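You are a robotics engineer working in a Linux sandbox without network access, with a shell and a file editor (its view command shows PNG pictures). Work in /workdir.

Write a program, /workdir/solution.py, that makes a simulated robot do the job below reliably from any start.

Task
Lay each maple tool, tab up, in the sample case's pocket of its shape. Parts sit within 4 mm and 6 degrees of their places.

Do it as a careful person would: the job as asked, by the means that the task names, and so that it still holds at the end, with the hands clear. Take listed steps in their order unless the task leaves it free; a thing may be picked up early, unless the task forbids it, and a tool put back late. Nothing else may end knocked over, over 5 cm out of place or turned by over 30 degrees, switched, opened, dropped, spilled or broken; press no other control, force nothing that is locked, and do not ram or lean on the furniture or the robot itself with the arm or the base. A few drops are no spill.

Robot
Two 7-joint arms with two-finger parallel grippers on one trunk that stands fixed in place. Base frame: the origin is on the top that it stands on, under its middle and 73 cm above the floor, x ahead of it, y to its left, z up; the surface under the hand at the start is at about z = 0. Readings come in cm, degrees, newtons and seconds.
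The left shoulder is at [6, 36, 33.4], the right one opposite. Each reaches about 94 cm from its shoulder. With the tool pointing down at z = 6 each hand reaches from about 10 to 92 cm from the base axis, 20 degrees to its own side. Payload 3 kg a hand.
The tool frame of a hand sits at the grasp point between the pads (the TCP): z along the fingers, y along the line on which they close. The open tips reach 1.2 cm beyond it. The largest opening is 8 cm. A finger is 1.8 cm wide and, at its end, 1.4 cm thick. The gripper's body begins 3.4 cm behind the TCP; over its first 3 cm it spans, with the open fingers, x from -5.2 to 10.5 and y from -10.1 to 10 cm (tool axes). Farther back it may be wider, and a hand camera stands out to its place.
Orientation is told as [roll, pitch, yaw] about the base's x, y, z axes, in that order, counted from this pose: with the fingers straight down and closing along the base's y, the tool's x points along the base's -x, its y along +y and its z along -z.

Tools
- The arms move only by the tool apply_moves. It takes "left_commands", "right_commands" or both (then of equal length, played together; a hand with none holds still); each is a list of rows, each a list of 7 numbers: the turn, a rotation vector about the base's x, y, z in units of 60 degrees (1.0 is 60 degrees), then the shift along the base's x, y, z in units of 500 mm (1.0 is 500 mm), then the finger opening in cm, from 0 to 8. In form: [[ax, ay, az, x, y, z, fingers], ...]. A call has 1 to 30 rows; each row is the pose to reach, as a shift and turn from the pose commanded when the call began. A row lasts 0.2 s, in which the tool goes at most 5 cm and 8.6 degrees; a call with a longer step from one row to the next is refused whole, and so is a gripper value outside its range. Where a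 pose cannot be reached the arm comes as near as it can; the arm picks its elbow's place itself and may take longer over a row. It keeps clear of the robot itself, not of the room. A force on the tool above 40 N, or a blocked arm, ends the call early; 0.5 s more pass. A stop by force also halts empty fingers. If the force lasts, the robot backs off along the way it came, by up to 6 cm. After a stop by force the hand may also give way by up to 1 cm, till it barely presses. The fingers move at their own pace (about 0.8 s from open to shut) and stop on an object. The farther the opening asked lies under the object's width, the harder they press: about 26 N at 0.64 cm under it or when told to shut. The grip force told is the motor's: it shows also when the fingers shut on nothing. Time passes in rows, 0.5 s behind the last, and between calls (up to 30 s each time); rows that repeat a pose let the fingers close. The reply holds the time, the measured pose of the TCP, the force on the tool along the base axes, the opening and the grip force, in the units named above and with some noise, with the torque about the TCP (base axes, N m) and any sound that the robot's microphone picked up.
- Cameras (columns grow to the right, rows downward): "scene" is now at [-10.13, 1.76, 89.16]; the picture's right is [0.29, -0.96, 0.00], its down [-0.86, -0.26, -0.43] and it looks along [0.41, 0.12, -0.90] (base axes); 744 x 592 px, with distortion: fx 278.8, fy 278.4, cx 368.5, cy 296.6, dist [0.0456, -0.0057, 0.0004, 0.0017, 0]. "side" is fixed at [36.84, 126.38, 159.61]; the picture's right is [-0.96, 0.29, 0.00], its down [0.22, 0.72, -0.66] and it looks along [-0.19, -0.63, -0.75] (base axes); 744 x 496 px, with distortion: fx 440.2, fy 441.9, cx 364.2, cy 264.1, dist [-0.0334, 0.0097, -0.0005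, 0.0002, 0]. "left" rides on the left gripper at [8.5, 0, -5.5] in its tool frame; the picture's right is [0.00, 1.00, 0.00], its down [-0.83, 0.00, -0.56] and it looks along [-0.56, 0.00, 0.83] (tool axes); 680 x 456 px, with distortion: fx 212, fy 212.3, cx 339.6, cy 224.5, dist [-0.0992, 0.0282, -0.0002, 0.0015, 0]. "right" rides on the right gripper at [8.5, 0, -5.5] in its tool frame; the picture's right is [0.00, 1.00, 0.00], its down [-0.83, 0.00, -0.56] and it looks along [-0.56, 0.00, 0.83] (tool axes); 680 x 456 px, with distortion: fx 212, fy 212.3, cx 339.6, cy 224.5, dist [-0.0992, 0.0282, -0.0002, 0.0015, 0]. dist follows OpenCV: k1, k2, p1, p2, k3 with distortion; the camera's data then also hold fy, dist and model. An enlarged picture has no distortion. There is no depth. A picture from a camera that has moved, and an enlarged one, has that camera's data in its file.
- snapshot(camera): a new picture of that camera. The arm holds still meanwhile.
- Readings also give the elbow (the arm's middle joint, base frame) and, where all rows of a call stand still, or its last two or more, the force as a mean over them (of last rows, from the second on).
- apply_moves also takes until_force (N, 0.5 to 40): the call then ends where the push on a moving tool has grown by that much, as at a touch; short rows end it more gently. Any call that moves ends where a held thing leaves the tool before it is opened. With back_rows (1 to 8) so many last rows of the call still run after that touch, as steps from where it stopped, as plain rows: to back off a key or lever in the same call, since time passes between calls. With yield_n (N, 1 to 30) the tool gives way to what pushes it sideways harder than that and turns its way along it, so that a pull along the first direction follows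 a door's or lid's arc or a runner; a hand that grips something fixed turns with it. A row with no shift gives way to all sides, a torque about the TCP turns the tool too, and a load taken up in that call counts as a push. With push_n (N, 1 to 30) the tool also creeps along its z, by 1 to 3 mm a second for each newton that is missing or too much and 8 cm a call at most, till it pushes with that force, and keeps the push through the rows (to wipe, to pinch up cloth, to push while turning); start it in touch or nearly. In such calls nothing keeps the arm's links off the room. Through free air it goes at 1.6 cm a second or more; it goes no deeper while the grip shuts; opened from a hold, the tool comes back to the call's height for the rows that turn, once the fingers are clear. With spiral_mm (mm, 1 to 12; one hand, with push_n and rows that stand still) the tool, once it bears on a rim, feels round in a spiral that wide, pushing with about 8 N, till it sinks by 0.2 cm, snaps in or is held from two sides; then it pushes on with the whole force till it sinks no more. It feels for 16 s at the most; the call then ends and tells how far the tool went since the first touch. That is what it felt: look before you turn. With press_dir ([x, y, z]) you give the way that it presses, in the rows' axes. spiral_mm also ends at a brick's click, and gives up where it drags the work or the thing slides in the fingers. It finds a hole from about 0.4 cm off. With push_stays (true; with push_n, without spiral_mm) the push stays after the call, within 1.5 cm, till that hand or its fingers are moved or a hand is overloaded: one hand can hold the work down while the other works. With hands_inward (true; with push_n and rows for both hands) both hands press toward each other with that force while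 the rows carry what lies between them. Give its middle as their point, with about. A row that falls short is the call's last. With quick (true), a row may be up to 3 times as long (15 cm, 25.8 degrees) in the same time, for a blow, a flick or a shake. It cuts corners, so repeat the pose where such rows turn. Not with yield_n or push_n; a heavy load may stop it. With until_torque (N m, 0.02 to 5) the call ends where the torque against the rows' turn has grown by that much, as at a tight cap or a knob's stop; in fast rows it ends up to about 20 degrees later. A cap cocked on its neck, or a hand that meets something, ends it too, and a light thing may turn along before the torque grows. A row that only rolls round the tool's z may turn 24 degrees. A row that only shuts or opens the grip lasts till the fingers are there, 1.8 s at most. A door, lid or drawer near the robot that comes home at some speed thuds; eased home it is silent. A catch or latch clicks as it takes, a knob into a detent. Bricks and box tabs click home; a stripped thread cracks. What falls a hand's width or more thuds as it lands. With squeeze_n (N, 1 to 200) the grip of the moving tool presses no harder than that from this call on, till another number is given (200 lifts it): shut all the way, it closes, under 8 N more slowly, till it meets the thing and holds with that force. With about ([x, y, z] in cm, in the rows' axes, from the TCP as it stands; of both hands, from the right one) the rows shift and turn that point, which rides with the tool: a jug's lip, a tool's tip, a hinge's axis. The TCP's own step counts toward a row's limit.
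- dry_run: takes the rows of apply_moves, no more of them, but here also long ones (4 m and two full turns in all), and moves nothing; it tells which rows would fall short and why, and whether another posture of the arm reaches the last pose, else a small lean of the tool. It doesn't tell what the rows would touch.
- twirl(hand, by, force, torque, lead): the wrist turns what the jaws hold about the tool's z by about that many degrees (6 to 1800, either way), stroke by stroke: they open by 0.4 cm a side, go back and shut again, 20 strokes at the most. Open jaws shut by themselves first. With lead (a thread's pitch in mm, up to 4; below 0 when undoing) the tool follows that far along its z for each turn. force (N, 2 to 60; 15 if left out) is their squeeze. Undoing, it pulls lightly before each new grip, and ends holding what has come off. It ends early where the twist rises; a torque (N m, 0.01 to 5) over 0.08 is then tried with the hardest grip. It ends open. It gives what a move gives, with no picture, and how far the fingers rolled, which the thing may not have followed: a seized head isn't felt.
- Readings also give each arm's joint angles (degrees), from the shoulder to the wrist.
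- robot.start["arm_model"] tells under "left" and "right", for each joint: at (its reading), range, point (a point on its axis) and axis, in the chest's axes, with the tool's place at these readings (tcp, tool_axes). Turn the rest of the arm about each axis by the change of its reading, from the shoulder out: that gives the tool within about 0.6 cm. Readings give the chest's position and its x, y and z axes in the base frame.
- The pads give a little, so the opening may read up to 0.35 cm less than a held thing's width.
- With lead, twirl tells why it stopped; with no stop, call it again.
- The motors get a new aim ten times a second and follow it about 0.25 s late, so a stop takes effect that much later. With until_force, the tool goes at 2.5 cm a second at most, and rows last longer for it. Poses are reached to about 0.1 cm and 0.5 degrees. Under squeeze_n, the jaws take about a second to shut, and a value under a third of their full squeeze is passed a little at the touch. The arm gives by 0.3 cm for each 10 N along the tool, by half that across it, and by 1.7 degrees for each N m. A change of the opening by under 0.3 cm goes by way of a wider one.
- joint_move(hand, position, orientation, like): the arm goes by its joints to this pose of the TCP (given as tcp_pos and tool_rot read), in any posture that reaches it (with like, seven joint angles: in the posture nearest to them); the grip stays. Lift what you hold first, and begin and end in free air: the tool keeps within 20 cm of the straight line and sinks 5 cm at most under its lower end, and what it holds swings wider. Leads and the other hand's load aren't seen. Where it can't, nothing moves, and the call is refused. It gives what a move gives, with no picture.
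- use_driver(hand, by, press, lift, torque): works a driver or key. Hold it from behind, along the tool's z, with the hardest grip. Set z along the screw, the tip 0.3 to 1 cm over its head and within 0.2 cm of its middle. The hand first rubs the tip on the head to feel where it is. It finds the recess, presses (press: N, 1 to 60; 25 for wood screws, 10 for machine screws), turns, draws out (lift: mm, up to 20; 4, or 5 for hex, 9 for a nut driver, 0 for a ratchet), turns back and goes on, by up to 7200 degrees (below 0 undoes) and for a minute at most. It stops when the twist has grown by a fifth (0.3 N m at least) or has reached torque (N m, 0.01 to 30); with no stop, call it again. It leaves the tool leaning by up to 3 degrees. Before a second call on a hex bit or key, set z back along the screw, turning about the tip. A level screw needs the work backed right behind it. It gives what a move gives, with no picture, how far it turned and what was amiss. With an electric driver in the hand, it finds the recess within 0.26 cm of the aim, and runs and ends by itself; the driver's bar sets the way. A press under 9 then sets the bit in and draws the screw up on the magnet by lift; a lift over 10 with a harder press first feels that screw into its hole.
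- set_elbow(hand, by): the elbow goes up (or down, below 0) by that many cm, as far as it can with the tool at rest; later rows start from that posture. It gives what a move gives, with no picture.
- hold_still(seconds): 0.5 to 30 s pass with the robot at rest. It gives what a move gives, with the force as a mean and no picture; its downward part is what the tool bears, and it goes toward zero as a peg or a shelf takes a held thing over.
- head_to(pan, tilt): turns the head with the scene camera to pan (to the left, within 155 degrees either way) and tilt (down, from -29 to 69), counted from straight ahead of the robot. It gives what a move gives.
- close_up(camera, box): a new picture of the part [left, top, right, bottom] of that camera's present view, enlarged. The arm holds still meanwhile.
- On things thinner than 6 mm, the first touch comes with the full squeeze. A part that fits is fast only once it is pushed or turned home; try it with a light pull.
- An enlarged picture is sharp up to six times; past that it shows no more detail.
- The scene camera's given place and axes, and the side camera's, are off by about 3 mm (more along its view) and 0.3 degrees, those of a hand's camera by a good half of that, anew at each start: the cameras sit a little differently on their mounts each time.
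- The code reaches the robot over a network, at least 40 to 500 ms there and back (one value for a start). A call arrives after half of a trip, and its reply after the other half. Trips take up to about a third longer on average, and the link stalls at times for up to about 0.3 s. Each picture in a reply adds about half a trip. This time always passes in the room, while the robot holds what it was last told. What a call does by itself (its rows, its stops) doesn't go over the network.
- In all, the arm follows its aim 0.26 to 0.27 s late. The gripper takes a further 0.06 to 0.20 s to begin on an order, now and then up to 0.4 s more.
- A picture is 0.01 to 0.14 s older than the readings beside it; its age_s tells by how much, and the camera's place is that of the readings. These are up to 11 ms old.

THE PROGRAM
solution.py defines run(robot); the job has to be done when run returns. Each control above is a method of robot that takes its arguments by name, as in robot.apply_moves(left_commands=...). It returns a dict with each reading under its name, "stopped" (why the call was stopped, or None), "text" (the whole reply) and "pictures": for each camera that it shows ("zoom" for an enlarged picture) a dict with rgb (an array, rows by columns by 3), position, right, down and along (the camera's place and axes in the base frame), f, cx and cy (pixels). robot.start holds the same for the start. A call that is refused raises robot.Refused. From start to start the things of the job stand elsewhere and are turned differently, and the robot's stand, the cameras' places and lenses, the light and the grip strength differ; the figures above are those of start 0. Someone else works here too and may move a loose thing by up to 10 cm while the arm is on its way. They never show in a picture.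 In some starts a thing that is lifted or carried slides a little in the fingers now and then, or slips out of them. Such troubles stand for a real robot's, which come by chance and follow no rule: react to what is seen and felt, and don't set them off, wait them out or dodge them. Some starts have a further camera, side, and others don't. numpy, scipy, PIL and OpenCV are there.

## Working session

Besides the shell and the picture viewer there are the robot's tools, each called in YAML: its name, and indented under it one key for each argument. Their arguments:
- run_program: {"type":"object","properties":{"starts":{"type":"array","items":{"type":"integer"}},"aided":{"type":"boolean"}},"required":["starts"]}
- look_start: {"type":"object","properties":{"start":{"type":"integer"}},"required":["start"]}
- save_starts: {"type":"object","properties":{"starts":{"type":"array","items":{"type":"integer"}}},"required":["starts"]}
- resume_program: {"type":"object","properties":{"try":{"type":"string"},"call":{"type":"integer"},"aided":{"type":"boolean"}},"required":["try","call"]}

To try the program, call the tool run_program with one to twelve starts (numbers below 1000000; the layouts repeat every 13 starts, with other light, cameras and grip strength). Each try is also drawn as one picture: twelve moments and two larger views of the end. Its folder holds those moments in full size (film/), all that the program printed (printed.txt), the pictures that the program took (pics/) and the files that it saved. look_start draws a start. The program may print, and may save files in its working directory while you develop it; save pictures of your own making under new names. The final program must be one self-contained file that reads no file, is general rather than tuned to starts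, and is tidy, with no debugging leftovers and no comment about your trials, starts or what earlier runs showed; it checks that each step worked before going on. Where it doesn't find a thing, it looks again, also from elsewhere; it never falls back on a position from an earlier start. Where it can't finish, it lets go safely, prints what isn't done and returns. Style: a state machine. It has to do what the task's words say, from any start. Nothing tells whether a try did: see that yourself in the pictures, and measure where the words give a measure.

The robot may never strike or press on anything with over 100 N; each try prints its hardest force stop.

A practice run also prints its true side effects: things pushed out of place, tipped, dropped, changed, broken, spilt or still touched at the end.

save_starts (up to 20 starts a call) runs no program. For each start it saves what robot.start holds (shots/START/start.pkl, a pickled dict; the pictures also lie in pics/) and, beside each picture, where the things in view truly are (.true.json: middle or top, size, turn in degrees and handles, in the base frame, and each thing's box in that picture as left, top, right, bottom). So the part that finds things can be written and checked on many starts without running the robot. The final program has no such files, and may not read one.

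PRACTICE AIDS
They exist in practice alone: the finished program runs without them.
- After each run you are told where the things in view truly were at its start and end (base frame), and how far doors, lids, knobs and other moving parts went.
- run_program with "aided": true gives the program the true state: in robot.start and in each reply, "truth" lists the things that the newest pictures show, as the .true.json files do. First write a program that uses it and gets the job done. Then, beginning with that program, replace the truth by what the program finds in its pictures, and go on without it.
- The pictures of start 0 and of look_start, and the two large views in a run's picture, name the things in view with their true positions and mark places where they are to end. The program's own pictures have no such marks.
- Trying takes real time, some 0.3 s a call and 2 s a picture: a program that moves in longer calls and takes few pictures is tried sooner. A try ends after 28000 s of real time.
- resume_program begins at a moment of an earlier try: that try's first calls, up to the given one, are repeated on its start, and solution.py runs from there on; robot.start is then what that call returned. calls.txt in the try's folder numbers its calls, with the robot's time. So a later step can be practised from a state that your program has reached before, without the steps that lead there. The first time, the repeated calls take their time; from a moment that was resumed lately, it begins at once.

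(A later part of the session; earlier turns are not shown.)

```bash
cd /workdir && ls && wc -l src/*.py dev/*.py && cat src/00_head.py src/10_shapes.py
```

```text
dev
pics
runs
shots
solution.py
src
start0
v
   117 src/00_head.py
   163 src/10_shapes.py
   283 src/20_arm.py
   341 src/30_vision.py
   149 src/40_robot.py
    28 src/45_look.py
   330 src/50_plan.py
    65 src/55_scene.py
   108 src/58_observer.py
   351 src/60_job.py
     5 dev/build.py
    75 dev/calib.py
    58 dev/cam.py
    21 dev/dbg.py
    59 dev/devrun.py
    26 dev/feas.py
    13 dev/g2.py
    15 dev/g3.py
    30 dev/geo.py
    15 dev/hard.py
    24 dev/hard2.py
    35 dev/kin0.py
     9 dev/lg.py
  1935 dev/lib.py
    19 dev/mot.py
    15 dev/outl.py
    25 dev/ov.py
    26 dev/spy.py
     9 dev/t1.py
    18 dev/t2.py
    18 dev/t3.py
    15 dev/t4.py
    23 dev/tabs.py
    16 dev/tbias.py
    11 dev/tcase.py
    28 dev/tfit.py
    14 dev/tleaf.py
    20 dev/tper.py
    27 dev/trec.py
  4539 total
"""Lay each maple tool, tab up, in the sample case's pocket of its shape.

Units are cm, degrees and newtons; poses are 4 x 4 matrices in the robot's base frame.
"""
import copy
import itertools
from dataclasses import dataclass, field

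import cv2
import numpy as np
from scipy.ndimage import map_coordinates
from scipy.spatial import ConvexHull, cKDTree
from scipy.spatial.transform import Rotation

HANDS = ("left", "right")
UP = np.array([0.0, 0.0, 1.0])


# ---------------------------------------------------------------- geometry

def shift(x=0.0, y=0.0, z=0.0):
    """The pose shifted by this much; arrays give a stack of poses."""
    steps = np.stack(np.broadcast_arrays(x, y, z), -1)
    pose = np.tile(np.eye(4), steps.shape[:-1] + (1, 1))
    pose[..., :3, 3] = steps
    return pose


def turn(x=0.0, y=0.0, z=0.0):
    """The pose turned by this rotation vector; arrays give a stack of poses."""
    spins = np.stack(np.broadcast_arrays(x, y, z), -1)
    pose = np.tile(np.eye(4), spins.shape[:-1] + (1, 1))
    pose[..., :3, :3] = Rotation.from_rotvec(spins, degrees=True).as_matrix()
    return pose


def inverse(pose):
    return np.linalg.inv(pose)


def place(pose, points):
    """The points of a frame, seen from where its pose is given; a stack of poses gives a stack of point sets."""
    offsets = pose[:, None, :3, 3] if pose.ndim == 3 else pose[:3, 3]
    return np.asarray(points, float) @ pose[..., :3, :3].swapaxes(-1, -2) + offsets


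def unit(vectors):
    return vectors / np.maximum(np.linalg.norm(vectors, axis=-1, keepdims=True), 1e-9)


def rotation_vectors(matrices):
    """Rotation vectors in radians for a stack of rotation matrices."""
    axes = (matrices - matrices.transpose(0, 2, 1))[:, [2, 0, 1], [1, 2, 0]]
    angles = np.arctan2(np.linalg.norm(axes, axis=1), np.trace(matrices, axis1=1, axis2=2) - 1)
    return np.where(angles[:, None] > 3.14159, UP, unit(axes)) * angles[:, None]


def difference(start, end):
    """Shift and rotation vector, along the base's axes, that lead from one pose to another."""
    spin = Rotation.from_matrix(end[:3, :3] @ start[:3, :3].T).as_rotvec(degrees=True)
    return end[:3, 3] - start[:3, 3], spin


def apart(a, b):
    """Distance and angle between two poses."""
    return tuple(float(np.linalg.norm(part)) for part in difference(a, b))


def nudged(pose, step, spin=(0, 0, 0)):
    """The pose shifted, and turned about its own origin, along the base's axes."""
    result = turn(*spin) @ pose
    result[:3, 3] = pose[:3, 3] + step
    return result


def between(start, end, count):
    """Evenly spaced poses after `start`, up to `end`."""
    step, spin = difference(start, end)
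    return [nudged(start, step * t, spin * t) for t in np.arange(1, count + 1) / count]


def heading(pose):
    return float(np.degrees(np.arctan2(pose[1, 0], pose[0, 0])))


def slant(pose):
    """Angle between the pose's z axis and the vertical."""
    return float(np.degrees(np.arccos(np.clip(pose[2, 2], -1, 1))))


FINGERS_DOWN = turn(y=180)


class Box:
    """An obstacle: the space between two corners given in the frame `pose`. A `brown` one can pass for wood."""

    def __init__(self, pose, low, high, brown=False):
        low, high = np.array(low, float), np.array(high, float)
        self.brown = brown
        self.pose = pose @ shift(*(low + high) / 2)
        self.half = (high - low) / 2
        self.extent = np.abs(self.pose[:3, :3]) @ self.half

    def local(self, points):
        return (points - self.pose[:3, 3]) @ self.pose[:3, :3]

    def distance(self, points):
        beyond = np.abs(self.local(points)) - self.half
        return np.linalg.norm(np.maximum(beyond, 0), axis=-1) + np.minimum(beyond.max(-1), 0)

    def hides(self, eye, points):
        """Which of the points the box hides from the eye."""
        origin = self.local(eye)
        rays = self.local(points) - origin + 1e-9
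        a, b = (-self.half - origin) / rays, (self.half - origin) / rays
        enter, leave = np.minimum(a, b).max(-1), np.maximum(a, b).min(-1)
        return (enter < leave) & (enter < 1) & (leave > 0)


# ---------------------------------------------------------------- the tools and the case

BODY_HEIGHT, TAB_TOP, TAB_THICKNESS = 1.5, 3.5, 0.8
FOAM_TOP, POCKET_FLOOR, POCKET_PLAY = 5.75, 4.62, 0.18
POCKET_DEPTH = FOAM_TOP - POCKET_FLOOR
EDGE_SPACING = 0.2


def arc(x, y, radius, first, last, pieces=None):
    pieces = pieces or int(abs(last - first) / 25) + 1
    angles = np.radians(np.linspace(first, last, pieces + 1))
    return list(zip(x + radius * np.cos(angles), y + radius * np.sin(angles)))


def ring(x, radius, pieces=16):
    return arc(x, 0, radius, 0, 360, pieces)[:-1]


def mirrored(half):
    """The whole outline for the half on the positive side of the x axis."""
    return half + [(x, -y) for x, y in half[::-1] if abs(y) > 1e-6]


def along_outline(loop, spacing):
    """Evenly spaced points on a closed outline, and its direction at each."""
    points, directions = [], []
    for a, b in zip(loop, np.roll(loop, -1, 0)):
        count = max(round(np.linalg.norm(b - a) / spacing), 1)
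        points += [a + (b - a) * (k + 0.5) / count for k in range(count)]
        directions += [unit(b - a)] * count
    return np.array(points), np.array(directions)


class Shape:
    """A tool: a flat body with an upright tab along its x axis. Its frame is under the middle of the body.

    Given in mm: its pocket's place in the case, its tab's middle and length, its outline (anticlockwise), its holes."""

    def __init__(self, name, pocket, tab, outline, holes=(), reversible=False):
        self.name = name
        self.seats = [shift(*np.divide(pocket, 10), POCKET_FLOOR) @ turn(z=spin) for spin in (0, 180)[:1 + reversible]]
        self.outline = np.array(outline) / 10
        self.tab = np.array([tab[0] / 10, tab[1] / 10, (BODY_HEIGHT + TAB_TOP) / 2])
        self.tab_size = np.array([tab[2] / 10, TAB_THICKNESS, TAB_TOP - BODY_HEIGHT])
        self.radius = float(np.linalg.norm(self.outline, axis=1).max())
        self.corners, self.faces, self.walls = np.zeros((0, 3)), [], np.zeros((0, 4), int)
        self.edge_points, self.edge_directions = np.zeros((0, 3)), np.zeros((0, 3))
        self.add_prism([self.outline] + [np.array(hole) / 10 for hole in holes], (0.03, BODY_HEIGHT - 0.03))
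        tab_outline = self.tab[:2] + np.array([(1, 1), (-1, 1), (-1, -1), (1, -1)]) * self.tab_size[:2] / 2
        self.add_prism([tab_outline], (BODY_HEIGHT, TAB_TOP - 0.03))
        self.spheres = np.array([(*point, 0.75, 0.7) for point in along_outline(self.outline, 0.1)[0][::14]])

    def pocket_rim(self):
        """Points on the rim of its pocket, and the rim's direction there, in the case's frame."""
        points, directions = along_outline(self.outline, EDGE_SPACING)
        rim = points + POCKET_PLAY * directions[:, ::-1] * [1, -1]
        foam = rim + 0.2 * directions[:, ::-1] * [1, -1]
        clear = np.linalg.norm(foam[:, None] - points, axis=2).min(1) > POCKET_PLAY + 0.18
        return np.c_[np.insert(rim + self.seats[0][:2, 3], 2, FOAM_TOP, 1), np.insert(directions, 2, 0, 1)][clear]

    def boxes(self, pose, margin=0.0):
        spans = [(np.r_[self.outline.min(0), 0], np.r_[self.outline.max(0), BODY_HEIGHT]),
                 (self.tab - self.tab_size / 2, self.tab + self.tab_size / 2)]
        return [Box(pose, low - margin, high + margin, brown=True) for low, high in spans]

    def sunk(self):
        """What shows of the tool when it lies in its pocket."""
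        shape, outline = copy.deepcopy(self), cKDTree(along_outline(self.outline, 0.02)[0])
        for points in (shape.corners, shape.edge_points):
            outer = outline.query(points[:, :2])[0] < 0.03
            points[outer, 2] = np.maximum(points[outer, 2], POCKET_DEPTH - 0.35)
        return shape

    def add_prism(self, loops, heights):
        faces = [[], []]
        for loop in loops:
            points, directions = along_outline(loop, EDGE_SPACING)
            for face, height in zip(faces, heights):
                face.append(len(self.corners) + np.arange(len(loop)))
                self.corners = np.vstack([self.corners, np.insert(loop, 2, height, 1)])
                self.add_edges(np.insert(points, 2, height, 1), np.insert(directions, 2, 0, 1))
            low, high = faces[0][-1], faces[1][-1]
            self.walls = np.vstack([self.walls, np.c_[low, np.roll(low, 1), np.roll(high, 1), high]])
            sides = unit(np.roll(loop, -1, 0) - loop)
            sharp = loop[(sides * np.roll(sides, 1, 0)).sum(1) < 0.75]
            uprights = np.array([(*corner, z) for corner in sharp for z in np.arange(heights[0] + 0.2, heights[1], 0.3)])
            self.add_edges(uprights.reshape(-1, 3), np.tile(UP, (len(uprights), 1)))
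        self.faces += faces

    def add_edges(self, points, directions):
        self.edge_points = np.vstack([self.edge_points, points])
        self.edge_directions = np.vstack([self.edge_directions, directions])


SHAPES = [
    Shape("stubby driver", (-98.2, 50.9), (-26, 0, 39.5), mirrored(
        [(65, 3.7), (56.5, 5.5), (44, 3.6), (2.5, 3.6)] + arc(-4.5, 5.5, 6.5, 10, 90) + arc(-57.5, 4.5, 7.5, 90, 180))),
    Shape("mallet", (89.9, 83.7), (12, 0, 39.5), mirrored(
        arc(63, 23, 4, 0, 90, 2) + arc(39, 23, 4, 90, 180, 2) + [(35, 7)] + arc(-63, 3, 4, 90, 180, 2))),
    Shape("open spanner", (-82.8, 92.8), (0, 0, 39.5), mirrored(
        [(58.5, 0), (62, 6), (76, 6.2)] + arc(63.3, 0, 14.3, 40, 150) + arc(-59.7, 0, 18.7, 22.5, 140)
        + [(-76, 8.8), (-57.5, 8.5), (-52.3, 0)])),
    Shape("ring spanner", (-99.1, 10.9), (0, 0, 39.5), mirrored(
        arc(51, 0, 11.5, 0, 148) + arc(-47, 0, 15.4, 23, 180)), [ring(-47, 9, 6), ring(51, 6.5, 6)]),
    Shape("pliers", (100, 19.8), (6, 0, 31), mirrored(
        [(63, 2.8), (31.5, 12.3), (15.8, 14.1), (0, 10.4), (-39.5, 21.4), (-63, 21), (-63, 12.2), (-42, 11.3),
         (-17, 0)])),
    Shape("tape measure", (0.3, 30), (-3.6, 0, 26),
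          arc(-4.5, 0, 21, 10, 265) + [(25.4, -21), (25.4, -16), (16.8, -15.5)]),
    Shape("magnifier", (-110.1, -39), (14.5, 0, 32.5), mirrored(
        arc(47, 3, 4, 0, 90, 2) + arc(-28, 0, 23, 18, 180)), [ring(-28, 16.5)]),
    Shape("plumb bob", (-3.5, -15.1), (-5.5, 0, 29), mirrored(
        [(36.4, 1.2), (10.4, 9.6), (-23, 9.6), (-26.5, 5.5), (-36.3, 4.7)])),
    Shape("clamp", (4.9, -60.9), (-7, 18.5, 35),
          arc(12.5, 16.5, 8.5, 0, 90) + arc(-26.5, 16.5, 8.5, 90, 180) + arc(-27, -15, 8, 180, 270)
          + [(-24, -23), (-24, 11.5), (9.5, 11.5), (9.5, -11), (-5, -11), (-5, -17), (9.5, -17), (10, -23),
             (16.5, -22.2), (20.5, -17), (29, -17), (29, -25), (35, -25), (35, -3.5), (29, -3.5), (29, -11),
             (21.3, -11)]),
    Shape("dusting brush", (105, -22.2), (-23, 0, 30), mirrored(
        [(55, 10.3), (33.5, 8.2), (18.4, 8.2), (8, 4.3), (-31.4, 6), (-55, 4.1)])),
    Shape("pocket level", (88.9, -89), (0, 0, 30), mirrored([(38, 10), (-38, 10)]),
          [ring(-27.5, 5.5, 12), ring(27.5, 5.5, 12)], reversible=True),
    Shape("angle key", (-105.3, -86.8), (1.7, 10, 34),
          [(41.4, 5), (31.5, 15.1)] + arc(-36.2, 9.9, 5.2, 90, 270, 6) + [(27.5, 4.7), (31, 1)]
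          + arc(36.2, -9.9, 5.2, 180, 360, 6)),
    Shape("try square", (107.9, -70), (13, 17, 39.5), [(50, 27), (-50, 27), (-50, 7), (31, 7), (31, -27), (50, -27)]),
]


# The case's frame is on the table under its middle: x runs along the hinge to the right, y toward the hinge.
CASE_HALF, CASE_HEIGHT, CASE_RIM = np.array([18.0, 13.1]), 6.4, 1.0
LID_HINGE = shift(0, 13.5, 6.5) @ turn(x=-12)
TABLE_LOW, TABLE_HIGH = np.array([-68.0, -40.0]), np.array([68.0, 45.0])

# The leaflet's frame is on the table under the middle of its board's lower edge, with y pointing away from the reader.
LEAFLET_BOARD, LEAFLET_HALF_WIDTH, LEAFLET_LENGTH, LEAFLET_DEPTH = turn(x=-29.5), 21.0, 30.5, 19.3


def case_boxes(case):
    """The foam, the latch, the four walls, the lid and its handle."""
    (x, y), rim = CASE_HALF, CASE_RIM
    base = [([-x, -y, 0], [x, y, FOAM_TOP]), ([-3, -y - 3.2, 0], [3, -y, 5.8]),
            ([-x, -y, 0], [x, rim - y, CASE_HEIGHT]), ([-x, y - rim, 0], [x, y + 1, CASE_HEIGHT]),
            ([-x, -y, 0], [rim - x, y, CASE_HEIGHT]), ([x - rim, -y, 0], [x, y, CASE_HEIGHT])]
    lid = [([-x, 0, 0], [x, 4.4, 26.8]), ([-5.8, 4.4, 11.6], [5.8, 8.2, 14.2])]
    return [Box(case, *span) for span in base] + [Box(case @ LID_HINGE, *span, brown=True) for span in lid]


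def leaflet_boxes(leaflet):
    """The board, the foot and the wedge between them."""
    half, board = LEAFLET_HALF_WIDTH, leaflet @ LEAFLET_BOARD
    return [Box(board, [-half, -0.1, 0], [half, 0.6, LEAFLET_LENGTH], brown=True),
            Box(leaflet, [-half, 0, 0], [half, LEAFLET_DEPTH, 0.6]),
            Box(board, [-14, 0, 0], [14, 7, 28]), Box(leaflet, [-14, 8, 0], [14, LEAFLET_DEPTH, 13])]


def leaflet_rim():
    """Points on the rim of the leaflet's board, and the rim's direction there."""
    half, length = LEAFLET_HALF_WIDTH, LEAFLET_LENGTH
    outline = along_outline(np.array([(-half, 0.2), (-half, length), (half, length), (half, 0.2)]), 0.4)
    return np.hstack([place(LEAFLET_BOARD, np.insert(part, 1, 0, 1)) for part in outline])
```

```bash
cd /workdir && cat src/20_arm.py src/40_robot.py src/45_look.py
```

```text
# ---------------------------------------------------------------- the arms

JOINT_LOW = np.array([-164.0, -99, -164, 6, -164, -33, -209])
JOINT_HIGH = np.array([164.0, 99, 164, 174, 164, 179, 119])
JOINT_SIGN = np.array([1.0, 1, 1, -1, 1, -1, 1])
JOINT_ZERO = np.array([0.0, 0, 0, 0, 0, 180, 45])
POSTURE_SEEDS = [(0, -20), (0, 30), (-30, 30), (30, 30), (-40, -20), (40, -20), (-75, 30), (75, 30)]
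LINKS = [turn(x=twist) @ shift(length, 0, rise) for length, rise, twist in
         [(0, 33.3, 0), (0, 0, -90), (0, 31.6, 90), (8.25, 0, 90), (-8.25, 38.4, -90), (0, 0, 90), (8.8, 0, 90)]]
FLANGE_TO_TCP = shift(z=20.7) @ turn(z=135)
CAMERA_MOUNT = shift(8.5, 0, -5.5) @ turn(y=-34.2) @ turn(z=90)

# Spheres that cover the robot: x, y, z and radius in the frame of each link, of the hand and of the base.
LINK_SPHERES = [
    [(0, 0, 4, 6.5), (0, 0, 10, 6.3)],
    [(0, -7.5, 0, 6), (0, -3, 0, 6), (0, -3, -6, 6), (0, 0, -12, 6), (0, 0, -17, 6)],
    [(0, 0, 3, 6), (0, 0, 7.5, 6), (0, -6, 3, 6), (0, -12, 0, 6), (0, -17, 0, 6)],
    [(0, 0, -10, 6), (2, 1, -5, 5.5), (8, 6, 0, 5.5), (8, 2, 0, 5.5)],
    [(-8, 9.5, 0, 6), (-6, 5, 1, 5.8), (0, 0, 2, 5.5), (0, 0, 6, 5.5)],
    [(0, 0, -23, 6), (0, 4, -18, 5), (0, 7.5, -14, 3.6), (0, 8.5, -10, 3.5), (0, 9, -6, 3.7), (0, 7.5, 0, 5.5),
     (0, 5, 0, 5.5)],
    [(0, 0, 0, 5), (5, 0, 0, 5), (8.5, -1, 0, 5), (8.5, 3.5, 0, 5.2)],
    [(0, 0, 7, 4.9)]]
HAND_SPHERES = (
    [(0, y, z, 2.15) for y in np.linspace(-8.1, 8.1, 9) for z in (-5.4, -8.8)]
    + [(0, y, -7.1, 2.1) for y in (-8.1, 8.1)]
    + [(0, y, -7.0, r) for y, r in ((-5, 2.7), (-2, 3.2), (2, 3.2), (5, 2.7))]
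    + [(0, y, -12.3, 2.5) for y in (-8, -5, 5, 8)]
    + [(-3.9, y, z, 1.6) for y in (-0.7, 0.7) for z in (-5.4, -7.0)])
CAMERA_SPHERES = [(4, 0, -8.5, 1.2), (6.2, 0, -7.6, 1.2), (9.1, 0, -6.4, 2.3)]
FINGER_SPHERES = [(-0.3, 0.7, 0.55, 0.72), (0.3, 0.7, 0.55, 0.72), (0, 0.9, -0.3, 0.9), (0, 1.4, -1.4, 1.0),
                  (0, 1.7, -2.6, 1.15)]
STAND_SPHERES = np.array(
    [(0, 0, 2.5, 5), (-15, 0, 90, 9)] + [(-1 - 0.2 * rise, 0, 10 + rise, 3.0) for rise in range(0, 74, 4)]
    + [(x, side * 36 + y, z, r) for side in (-1, 1)
       for x, y, z, r in ((-1, 0, 5, 8), (2, 5, 1, 4.6), (2, -5, 1, 4.6), (-5, 3, 2, 4.8), (-5, -3, 2, 4.8))])
MAST_BRACKET = Box(np.eye(4), [-8, -2.8, 4], [7.2, 2.8, 10.6])


def hand_spheres(opening, margin=0.5, camera=True):
    """Spheres that cover the hand, in its tool frame, with a margin round all but the fingers.

    An array of openings gives a stack of such sets."""
    body = np.array(HAND_SPHERES + (CAMERA_SPHERES if camera else [])) + [0, 0, 0, margin]
    shut = np.vstack([body, FINGER_SPHERES, np.multiply(FINGER_SPHERES, [1, -1, 1, 1])])
    sides = np.r_[np.zeros(len(body)), np.repeat([1, -1], len(FINGER_SPHERES))]
    return shut + np.multiply.outer(opening, np.outer(sides, [0, 0.5, 0, 0]))


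HAND_COUNT = len(hand_spheres(0))


def placed_spheres(pose, spheres):
    return np.c_[place(pose, spheres[:, :3]), spheres[:, 3]]


def radii_of(spheres):
    return np.atleast_2d(spheres[..., 3])[0]


class Arm:
    """Kinematics of one arm; joint angles come as rows of seven. The left arm mirrors the right one."""

    def __init__(self, hand):
        self.hand = hand
        self.mirror = -1.0 if hand == "left" else 1.0
        self.base = np.diag([1, self.mirror, 1, 1]) @ shift(6, -36, 0.1)
        self.sphere_link = np.array([link for link, group in enumerate(LINK_SPHERES) for _ in group])
        self.link_spheres = np.array([sphere for group in LINK_SPHERES for sphere in group], float)

    def frames(self, joints):
        """Frames of the base, the seven links and the tool, for each row of joint angles."""
        angles = np.radians(np.atleast_2d(joints) * JOINT_SIGN + JOINT_ZERO)
        spins = np.tile(np.eye(4), angles.shape + (1, 1))
        spins[..., 0, 0] = spins[..., 1, 1] = np.cos(angles)
        spins[..., 1, 0] = np.sin(angles)
        spins[..., 0, 1] = -np.sin(angles)
        frames = np.empty((len(angles), 9, 4, 4))
        frames[:, 0] = self.base
        for i, link in enumerate(LINKS):
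            frames[:, i + 1] = frames[:, i] @ link @ spins[:, i]
        frames[:, 8] = frames[:, 7] @ FLANGE_TO_TCP
        frames[:, 8, :3, 1] *= self.mirror
        return frames

    def tcp(self, joints):
        return self.frames(joints)[0, 8]

    def spheres(self, joints, carried):
        """Centres and radii of the links' spheres, followed by the spheres carried in the tool frame."""
        frames = self.frames(joints)
        own = frames[:, self.sphere_link]
        links = (own[..., :3, :3] @ self.link_spheres[:, :3, None])[..., 0] + own[..., :3, 3]
        centres = np.concatenate([links, place(frames[:, 8], carried[..., :3])], 1)
        return centres, np.r_[self.link_spheres[:, 3], radii_of(carried)]

    def cover(self, joints, carried):
        """The spheres that cover the arm in one posture."""
        centres, radii = self.spheres(joints, carried)
        return np.c_[centres[0], radii]

    def solve(self, joints, goals, rounds, spare=0.0):
        """Least-motion inverse kinematics, as the robot does it. Gives the joints and which goals were met."""
        joints = np.array(joints, float)
        goals = np.broadcast_to(goals, (len(joints), 4, 4))
        free, met = np.ones_like(joints), np.zeros(len(joints), bool)
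        for _ in range(rounds):
            rows = np.flatnonzero(~met)
            if not len(rows):
                break
            frames = self.frames(joints[rows])
            tool = frames[:, 8]
            error = np.c_[(goals[rows, :3, 3] - tool[:, :3, 3]) / 30,
                          rotation_vectors(goals[rows, :3, :3] @ tool[:, :3, :3].transpose(0, 2, 1))]
            met[rows] = np.linalg.norm(error, axis=1) < 1e-3
            axes = frames[:, 1:8, :3, 2] * (JOINT_SIGN * self.mirror)[:, None]
            levers = np.cross(axes, tool[:, None, :3, 3] - frames[:, 1:8, :3, 3]) / 30
            columns = np.concatenate([levers, axes], 2) * free[rows, :, None]
            normal = columns.transpose(0, 2, 1) @ columns + 1e-3 * np.eye(6)
            step = np.degrees(columns @ np.linalg.solve(normal, error[..., None]))[..., 0]
            wanted = joints[rows] + step * np.minimum(1, 20 / (np.abs(step).max(1, keepdims=True) + 1e-9))
            joints[rows] = np.clip(wanted, JOINT_LOW + spare, JOINT_HIGH - spare)
            free[rows] = wanted == joints[rows]
        return joints, met

    def postures(self, goals, rng=None):
        """Different sets of joint angles that put the tool at the goals, and the index of each one's goal.

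        With `rng`, contorted ones are among them."""
        seeds, owners = [], []
        for index, local in enumerate(inverse(self.base) @ goals):
            bearing = np.degrees(np.arctan2(local[1, 3], local[0, 3]))
            roll = (bearing - heading(local) + 180 + 225) % 360 - 225
            for (swing, bend), wrap in itertools.product(POSTURE_SEEDS, (0, -360, 360)):
                if -260 < roll + wrap < 170:
                    seeds.append([bearing - swing, bend, swing, 130, 0, 60, roll + wrap])
                    owners.append(index)
        seeds, owners = np.reshape(seeds, (-1, 7)), np.array(owners, int)
        if rng:
            seeds = seeds + rng.normal(size=seeds.shape) * [20, 40, 40, 20, 60, 30, 60]
        seeds = np.clip(seeds, JOINT_LOW + 8, JOINT_HIGH - 8)
        joints, met = self.solve(seeds, goals[owners], 30, spare=4.0)
        return joints[met], owners[met]

    def follow(self, joints, poses):
        """Joint angles along a tool path for each first posture, and which of these paths can be followed."""
        trail, good = [np.atleast_2d(joints)], True
        for pose in poses:
            reached, met = self.solve(trail[-1], pose, 6)
            inside = np.minimum(reached - JOINT_LOW, JOINT_HIGH - reached).min(1) > 1.5
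            good = good & met & inside & (np.abs(reached - trail[-1]).max(1) < 15)
            trail.append(reached)
        return np.stack(trail, 1), good


ARMS = {hand: Arm(hand) for hand in HANDS}
PARKED = np.array([-80.0, -15, 0, 125, 0, 70, 0])


def other(hand):
    return HANDS[1 - HANDS.index(hand)]


def least_gaps(centres, radii, others, horizon=6.0):
    """For each row of spheres, the least distance between their surfaces and those of the others."""
    low, high = centres.min((0, 1), initial=np.inf), centres.max((0, 1), initial=-np.inf)
    beyond = np.maximum(np.maximum(low - others[:, :3], others[:, :3] - high), 0)
    others = others[np.linalg.norm(beyond, axis=1) < others[:, 3] + radii.max() + horizon]
    squares = (centres ** 2).sum(-1)[..., None] - 2 * centres @ others[:, :3].T + (others[:, :3] ** 2).sum(-1)
    return (np.sqrt(np.maximum(squares, 0)) - radii[:, None] - others[:, 3]).min((1, 2), initial=horizon)


class Space:
    """The free space of one arm among boxes and the rest of the robot."""

    LINK_MARGIN = 1.0
    STAND_MARGIN = 0.7
    ARM_MARGIN = 4.0  # the robot keeps its arms this far from each other and from themselves
    HORIZON = 5.0

    def __init__(self, hand, boxes, other_joints=PARKED):
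        self.arm, self.boxes = ARMS[hand], [*boxes, MAST_BRACKET]
        self.fellow = ARMS[other(hand)].cover(other_joints, hand_spheres(8)) + [0, 0, 0, 1.2]
        self.column = placed_spheres(self.arm.base, np.array(LINK_SPHERES[0]))

    def room_clearance(self, centres, radii):
        """For each row of spheres, the least distance to the table and the boxes."""
        nearest = np.minimum(centres[..., 2] - radii, self.HORIZON)
        low, high = (centres - radii[:, None]).min(1), (centres + radii[:, None]).max(1)
        for box in self.boxes:
            middle, reach = box.pose[:3, 3], box.extent + self.HORIZON
            rows = ((low < middle + reach) & (high > middle - reach)).all(1)
            if rows.any():
                near = rows[:, None] & (centres[..., 2] - radii < middle[2] + reach[2])
                nearest[near] = np.minimum(nearest[near], box.distance(centres[near]) - radii[near.nonzero()[1]])
        return nearest.min(1)

    def robot_clearance(self, centres, radii, margins):
        """For each row of spheres, the least distance to the stand, the other arm and this arm's own column."""
        arms = least_gaps(centres, radii + margins, np.vstack([self.fellow, self.column]))
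        return np.minimum(arms, least_gaps(centres, radii + self.STAND_MARGIN, STAND_SPHERES))

    def hand_clearance(self, poses, hand):
        """Clearance of the hand alone at these poses."""
        centres, radii = place(poses, hand[..., :3]), radii_of(hand)
        return np.minimum(self.room_clearance(centres, radii), self.robot_clearance(centres, radii, self.ARM_MARGIN))

    def clearance(self, joints, carried):
        """Clearance of the whole arm for each row of joint angles. `carried` covers the hand, then any load."""
        centres, radii = self.arm.spheres(joints, carried)
        link = np.r_[self.arm.sphere_link, 8 + (np.arange(carried.shape[-2]) >= HAND_COUNT)]
        margins = np.where(link < 9, self.ARM_MARGIN, self.STAND_MARGIN)
        moving, lower, outer, inner = link >= 2, link >= 3, link >= 6, (link == 1) | (link == 2)
        room = self.room_clearance(centres[:, moving], (radii + self.LINK_MARGIN * (link < 7))[moving])
        robot = self.robot_clearance(centres[:, lower], radii[lower], margins[lower])
        a, b = centres[:, outer], centres[:, inner]
        squares = (a ** 2).sum(-1)[:, :, None] - 2 * a @ b.transpose(0, 2, 1) + (b ** 2).sum(-1)[:, None]
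        own = (np.sqrt(np.maximum(squares, 0)) - (radii + margins)[outer][:, None] - radii[inner]).min((1, 2))
        return np.minimum(room, np.minimum(robot, own))

    def room_along(self, joints, poses, carried):
        """The arm's clearance at each pose of a tool path that begins in this posture; below zero if out of reach."""
        trails, good = self.arm.follow(joints, poses)
        return self.clearance(trails[0, 1:], carried) if good[0] else np.full(len(poses), -self.HORIZON)

    def route(self, start, goal, carried, rng, margin=2.5, effort=400):
        """Postures joined by free straight lines in joint space, or None."""
        ends = np.array([start, goal])
        end_margins = np.minimum(self.clearance(ends, carried) - 0.3, margin)

        def free_share(a, b):
            line = np.linspace(a, b, int(np.abs(b - a).max() / 2.5) + 2)
            away = np.abs(line[:, None] - ends).max(-1)
            needed = np.minimum((end_margins + 0.06 * np.maximum(away - 4, 0)).min(1), margin)
            blocked = self.clearance(line, carried) < needed
            return (blocked.argmax() - 1) / (len(line) - 1) if blocked.any() else 1.0

        def grow(tree, aim):
            nodes, parents = tree
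            index = int(np.linalg.norm((np.array(nodes) - aim) * ROUTE_WEIGHTS, axis=1).argmin())
            share = free_share(nodes[index], aim)
            if share > 0:
                nodes.append(nodes[index] + (aim - nodes[index]) * (1 if share == 1 else 0.8 * share))
                parents.append(index)
            return share

        def branch(tree):
            index, nodes = len(tree[0]) - 1, []
            while index is not None:
                nodes.append(tree[0][index])
                index = tree[1][index]
            return nodes

        if free_share(*ends) == 1:
            return list(ends)
        trees = [([end], [None]) for end in ends]
        for attempt in range(effort):
            this, that = trees[attempt % 2], trees[1 - attempt % 2]
            middle = ends[0] + (ends[1] - ends[0]) * rng.random() if attempt % 4 < 2 else ends[attempt % 2]
            aim = middle + rng.normal(size=7) * min(12 + attempt / 4, 45)
            if grow(this, np.clip(aim, JOINT_LOW + 4, JOINT_HIGH - 4)) > 0 and grow(that, this[0][-1]) == 1:
                return shortened(branch(trees[0])[::-1] + branch(trees[1])[1:], free_share, rng)
        return None


ROUTE_WEIGHTS = np.array([1.0, 1.2, 0.8, 1.0, 0.5, 0.6, 0.3])


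def shortened(path, free_share, rng):
    """The path with its detours cut and needless corners left out."""
    for _ in range(24):
        if len(path) > 2:
            i, j = sorted(rng.choice(len(path) - 1, 2, replace=False))
            a, b = (path[k] + (path[k + 1] - path[k]) * rng.random() for k in (i, j))
            if free_share(a, b) == 1:
                path = path[:i + 1] + [a, b] + path[j + 1:]
    kept, i = [path[0]], 0
    while i < len(path) - 1:
        i = next(j for j in range(len(path) - 1, i, -1) if j == i + 1 or free_share(path[i], path[j]) == 1)
        kept.append(path[i])
    return kept


# ---------------------------------------------------------------- driving the robot

class Setback(Exception):
    """A step did not work."""


def rows_between(start, poses, stride):
    """The poses, with more of them in between so that no row is longer than the stride allows."""
    rows = []
    for a, b in zip([start] + list(poses), poses):
        distance, angle = apart(a, b)
        rows += between(a, b, int(max(distance / stride, angle / (2.4 * stride))) + 1)
    return rows


class Robot:
    """The robot's controls in terms of poses, and its latest readings."""

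    def __init__(self, link):
        self.link, self.reading = link, dict(link.start)
        self.jaws = {hand: 8.0 for hand in HANDS}
        self.mounts = {hand: inverse(self.tcp(hand)) @ Camera(link.start["pictures"][hand]).pose for hand in HANDS}
        self.mounts["scene"] = np.eye(4)
        self.rng = np.random.default_rng(0)

    def call(self, control, **arguments):
        try:
            reply = getattr(self.link, control)(**arguments)
        except self.link.Refused as refusal:
            raise Setback(f"{control} was refused: {refusal}") from refusal
        self.reading.update(reply)
        return reply

    def joints(self, hand):
        return np.array(self.reading[f"{hand}_joint angles"], float)

    def tcp(self, hand):
        pose = shift(*self.reading[f"{hand}_tcp_pos"])
        pose[:3, :3] = Rotation.from_euler("xyz", self.reading[f"{hand}_tool_rot"], degrees=True).as_matrix()
        return pose @ FINGERS_DOWN

    def width(self, hand):
        return self.reading[f"{hand}_gripper_width"]

    def force(self, hand):
        return np.array(self.reading[f"{hand}_force"], float)

    def space(self, hand, boxes):
        return Space(hand, boxes, self.joints(other(hand)))

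    def rows(self, hand, poses):
        steps = [difference(self.tcp(hand), pose) for pose in poses]
        return {f"{hand}_commands": [np.r_[spin / 60, step / 50, self.jaws[hand]].tolist() for step, spin in steps]}

    def glide(self, hand, poses, stride=3.0, **guards):
        """Move the hand through the poses. Gives the reason if it was stopped."""
        rows = rows_between(self.tcp(hand), poses, stride)
        for part in np.array_split(rows, len(rows) // 31 + 1):
            stopped = self.call("apply_moves", **self.rows(hand, part), **guards)["stopped"]
            if stopped:
                return stopped
        return None

    def move(self, hand, poses, stride=3.0, **guards):
        """Move the hand through poses that should be free."""
        stopped = self.glide(hand, poses, stride, **guards)
        if stopped:
            raise Setback(f"the {hand} hand was stopped: {stopped}")
        distance, angle = apart(self.tcp(hand), poses[-1])
        if distance > 0.5 or angle > 3:
            raise Setback(f"the {hand} hand fell short by {distance:.1f} cm and {angle:.0f} degrees")

    def rehearse(self, hand, poses):
        """Make sure that the robot itself finds these poses in reach."""
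        verdict = self.call("dry_run", **self.rows(hand, poses))["text"]
        if "fall short" in verdict:
            raise Setback(verdict)

    def settle(self, hand, pose, point):
        """Bring the hand to a pose nearby, so that what it holds at `point` is within a hair of its place."""
        for share in (1, 0.8, 0.6, 0.6):
            step, spin = difference(self.tcp(hand) @ shift(*point), pose @ shift(*point))
            if np.linalg.norm(step[:2]) < 0.05 and abs(step[2]) < 0.2 and np.abs(spin).max() < 0.5:
                break
            step, spin = difference(self.tcp(hand), pose)
            self.move(hand, [nudged(self.tcp(hand), share * step, share * spin)], stride=1.5)

    def set_jaws(self, hand, opening):
        self.jaws[hand] = float(np.clip(opening, 0, 8))
        self.call("apply_moves", **self.rows(hand, [self.tcp(hand)] * 2))

    def travel(self, hand, goal, boxes, carried):
        """Take the arm to a posture along a free route."""
        arm = ARMS[hand]
        for _ in range(4):
            route = self.space(hand, boxes).route(self.joints(hand), goal, carried, self.rng)
            if route is not None and self.follow_route(hand, route):
                return
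        raise Setback(f"the {hand} arm found no way to {arm.tcp(goal)[:3, 3].round()}")

    def follow_route(self, hand, route):
        """Go through the postures. Tells whether the arm kept to them."""
        arm = ARMS[hand]
        for a, b in zip(route, route[1:]):
            for joints in np.linspace(a, b, int(np.abs((b - a) * ROUTE_WEIGHTS).max() / 50) + 2)[1:]:
                pose = arm.tcp(joints)
                angles = Rotation.from_matrix((pose @ FINGERS_DOWN)[:3, :3]).as_euler("xyz", degrees=True)
                try:
                    reply = self.call("joint_move", hand=hand, position=pose[:3, 3].tolist(),
                                      orientation=angles.tolist(), like=joints.tolist())
                except Setback:
                    return False
                if reply["stopped"]:
                    raise Setback(f"the {hand} arm was stopped: {reply['stopped']}")
                frames = arm.frames([joints, self.joints(hand)])
                if np.linalg.norm(frames[0, :, :3, 3] - frames[1, :, :3, 3], axis=1).max() > 4:
                    return False
        return True

    def in_the_way(self, camera):
        """Spheres over those parts of the robot that can block this camera."""
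        parts = [STAND_SPHERES[STAND_SPHERES[:, 2] < 80]]
        for hand in HANDS:
            spheres = hand_spheres(self.width(hand), margin=0.1, camera=hand != camera)
            parts += [ARMS[hand].cover(self.joints(hand), spheres[:0]), placed_spheres(self.tcp(hand), spheres)]
        return np.vstack(parts)

    def view(self, camera, picture, boxes):
        carrier = self.tcp(camera) if camera in HANDS else Camera(picture).pose
        return View(picture, carrier, self.mounts[camera], boxes, self.in_the_way(camera))

    def snapshot(self, camera, boxes):
        return self.view(camera, self.call("snapshot", camera=camera)["pictures"][camera], boxes)

    def close_up(self, camera, lens, points, boxes):
        """An enlarged picture round these points; `lens` is the camera as it stands."""
        pixels = lens.project(points)
        middle = (pixels.min(0) + pixels.max(0)) / 2
        half = lens.size * np.clip((np.ptp(pixels, axis=0) / lens.size).max() / 2, 1 / 12, 1 / 2)
        middle = np.clip(middle, half, lens.size - half)
        reply = self.call("close_up", camera=camera, box=np.r_[middle - half, middle + half].astype(int).tolist())
        return self.view(camera, reply["pictures"]["zoom"], boxes)

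    def lens(self, hand, tcp=None):
        """The hand's camera, with the hand as it stands or at this pose."""
        tcp = self.tcp(hand) if tcp is None else tcp
        return Camera(self.link.start["pictures"][hand], tcp @ self.mounts[hand])


# ---------------------------------------------------------------- choosing where to look from

def viewpoints(robot, space, targets, distances, slants, count=150):
    """Free postures, drawn at random, in which the hand's camera looks at one of the target points."""
    hand, rng = space.arm.hand, robot.rng
    spheres = hand_spheres(robot.jaws[hand])
    cameras = np.array([shift(*targets[rng.integers(len(targets))]) @ turn(z=rng.uniform(0, 360))
                        @ turn(y=rng.uniform(*slants)) @ shift(z=rng.uniform(*distances))
                        @ turn(x=180) @ turn(z=rng.uniform(0, 360)) @ turn(x=-20) for _ in range(count)])
    poses = cameras @ inverse(robot.mounts[hand])
    poses = poses[(space.hand_clearance(poses, spheres) > 2.5) & (poses[:, 2, 3] > 7)]
    joints, owners = space.arm.postures(poses)
    effort = np.linalg.norm((joints - robot.joints(hand)) * ROUTE_WEIGHTS, axis=1) / 60 + strain(joints)
    order = np.argsort(effort)
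    order = order[space.clearance(joints[order], spheres) > 2] if len(order) else order
    order = order[np.sort(np.unique(owners[order], return_index=True)[1])]
    return joints[order], effort[order]


def in_sight_from(robot, hand, joints, points, boxes):
    """Which points the hand's camera would see in this posture."""
    lens = robot.lens(hand, ARMS[hand].tcp(joints))
    spheres = ARMS[hand].cover(joints, hand_spheres(robot.jaws[hand], camera=False))
    seen = lens.frames(points, border=30)
    seen[seen] = ~hidden(lens.eye, points[seen], boxes, spheres)
    return seen
```

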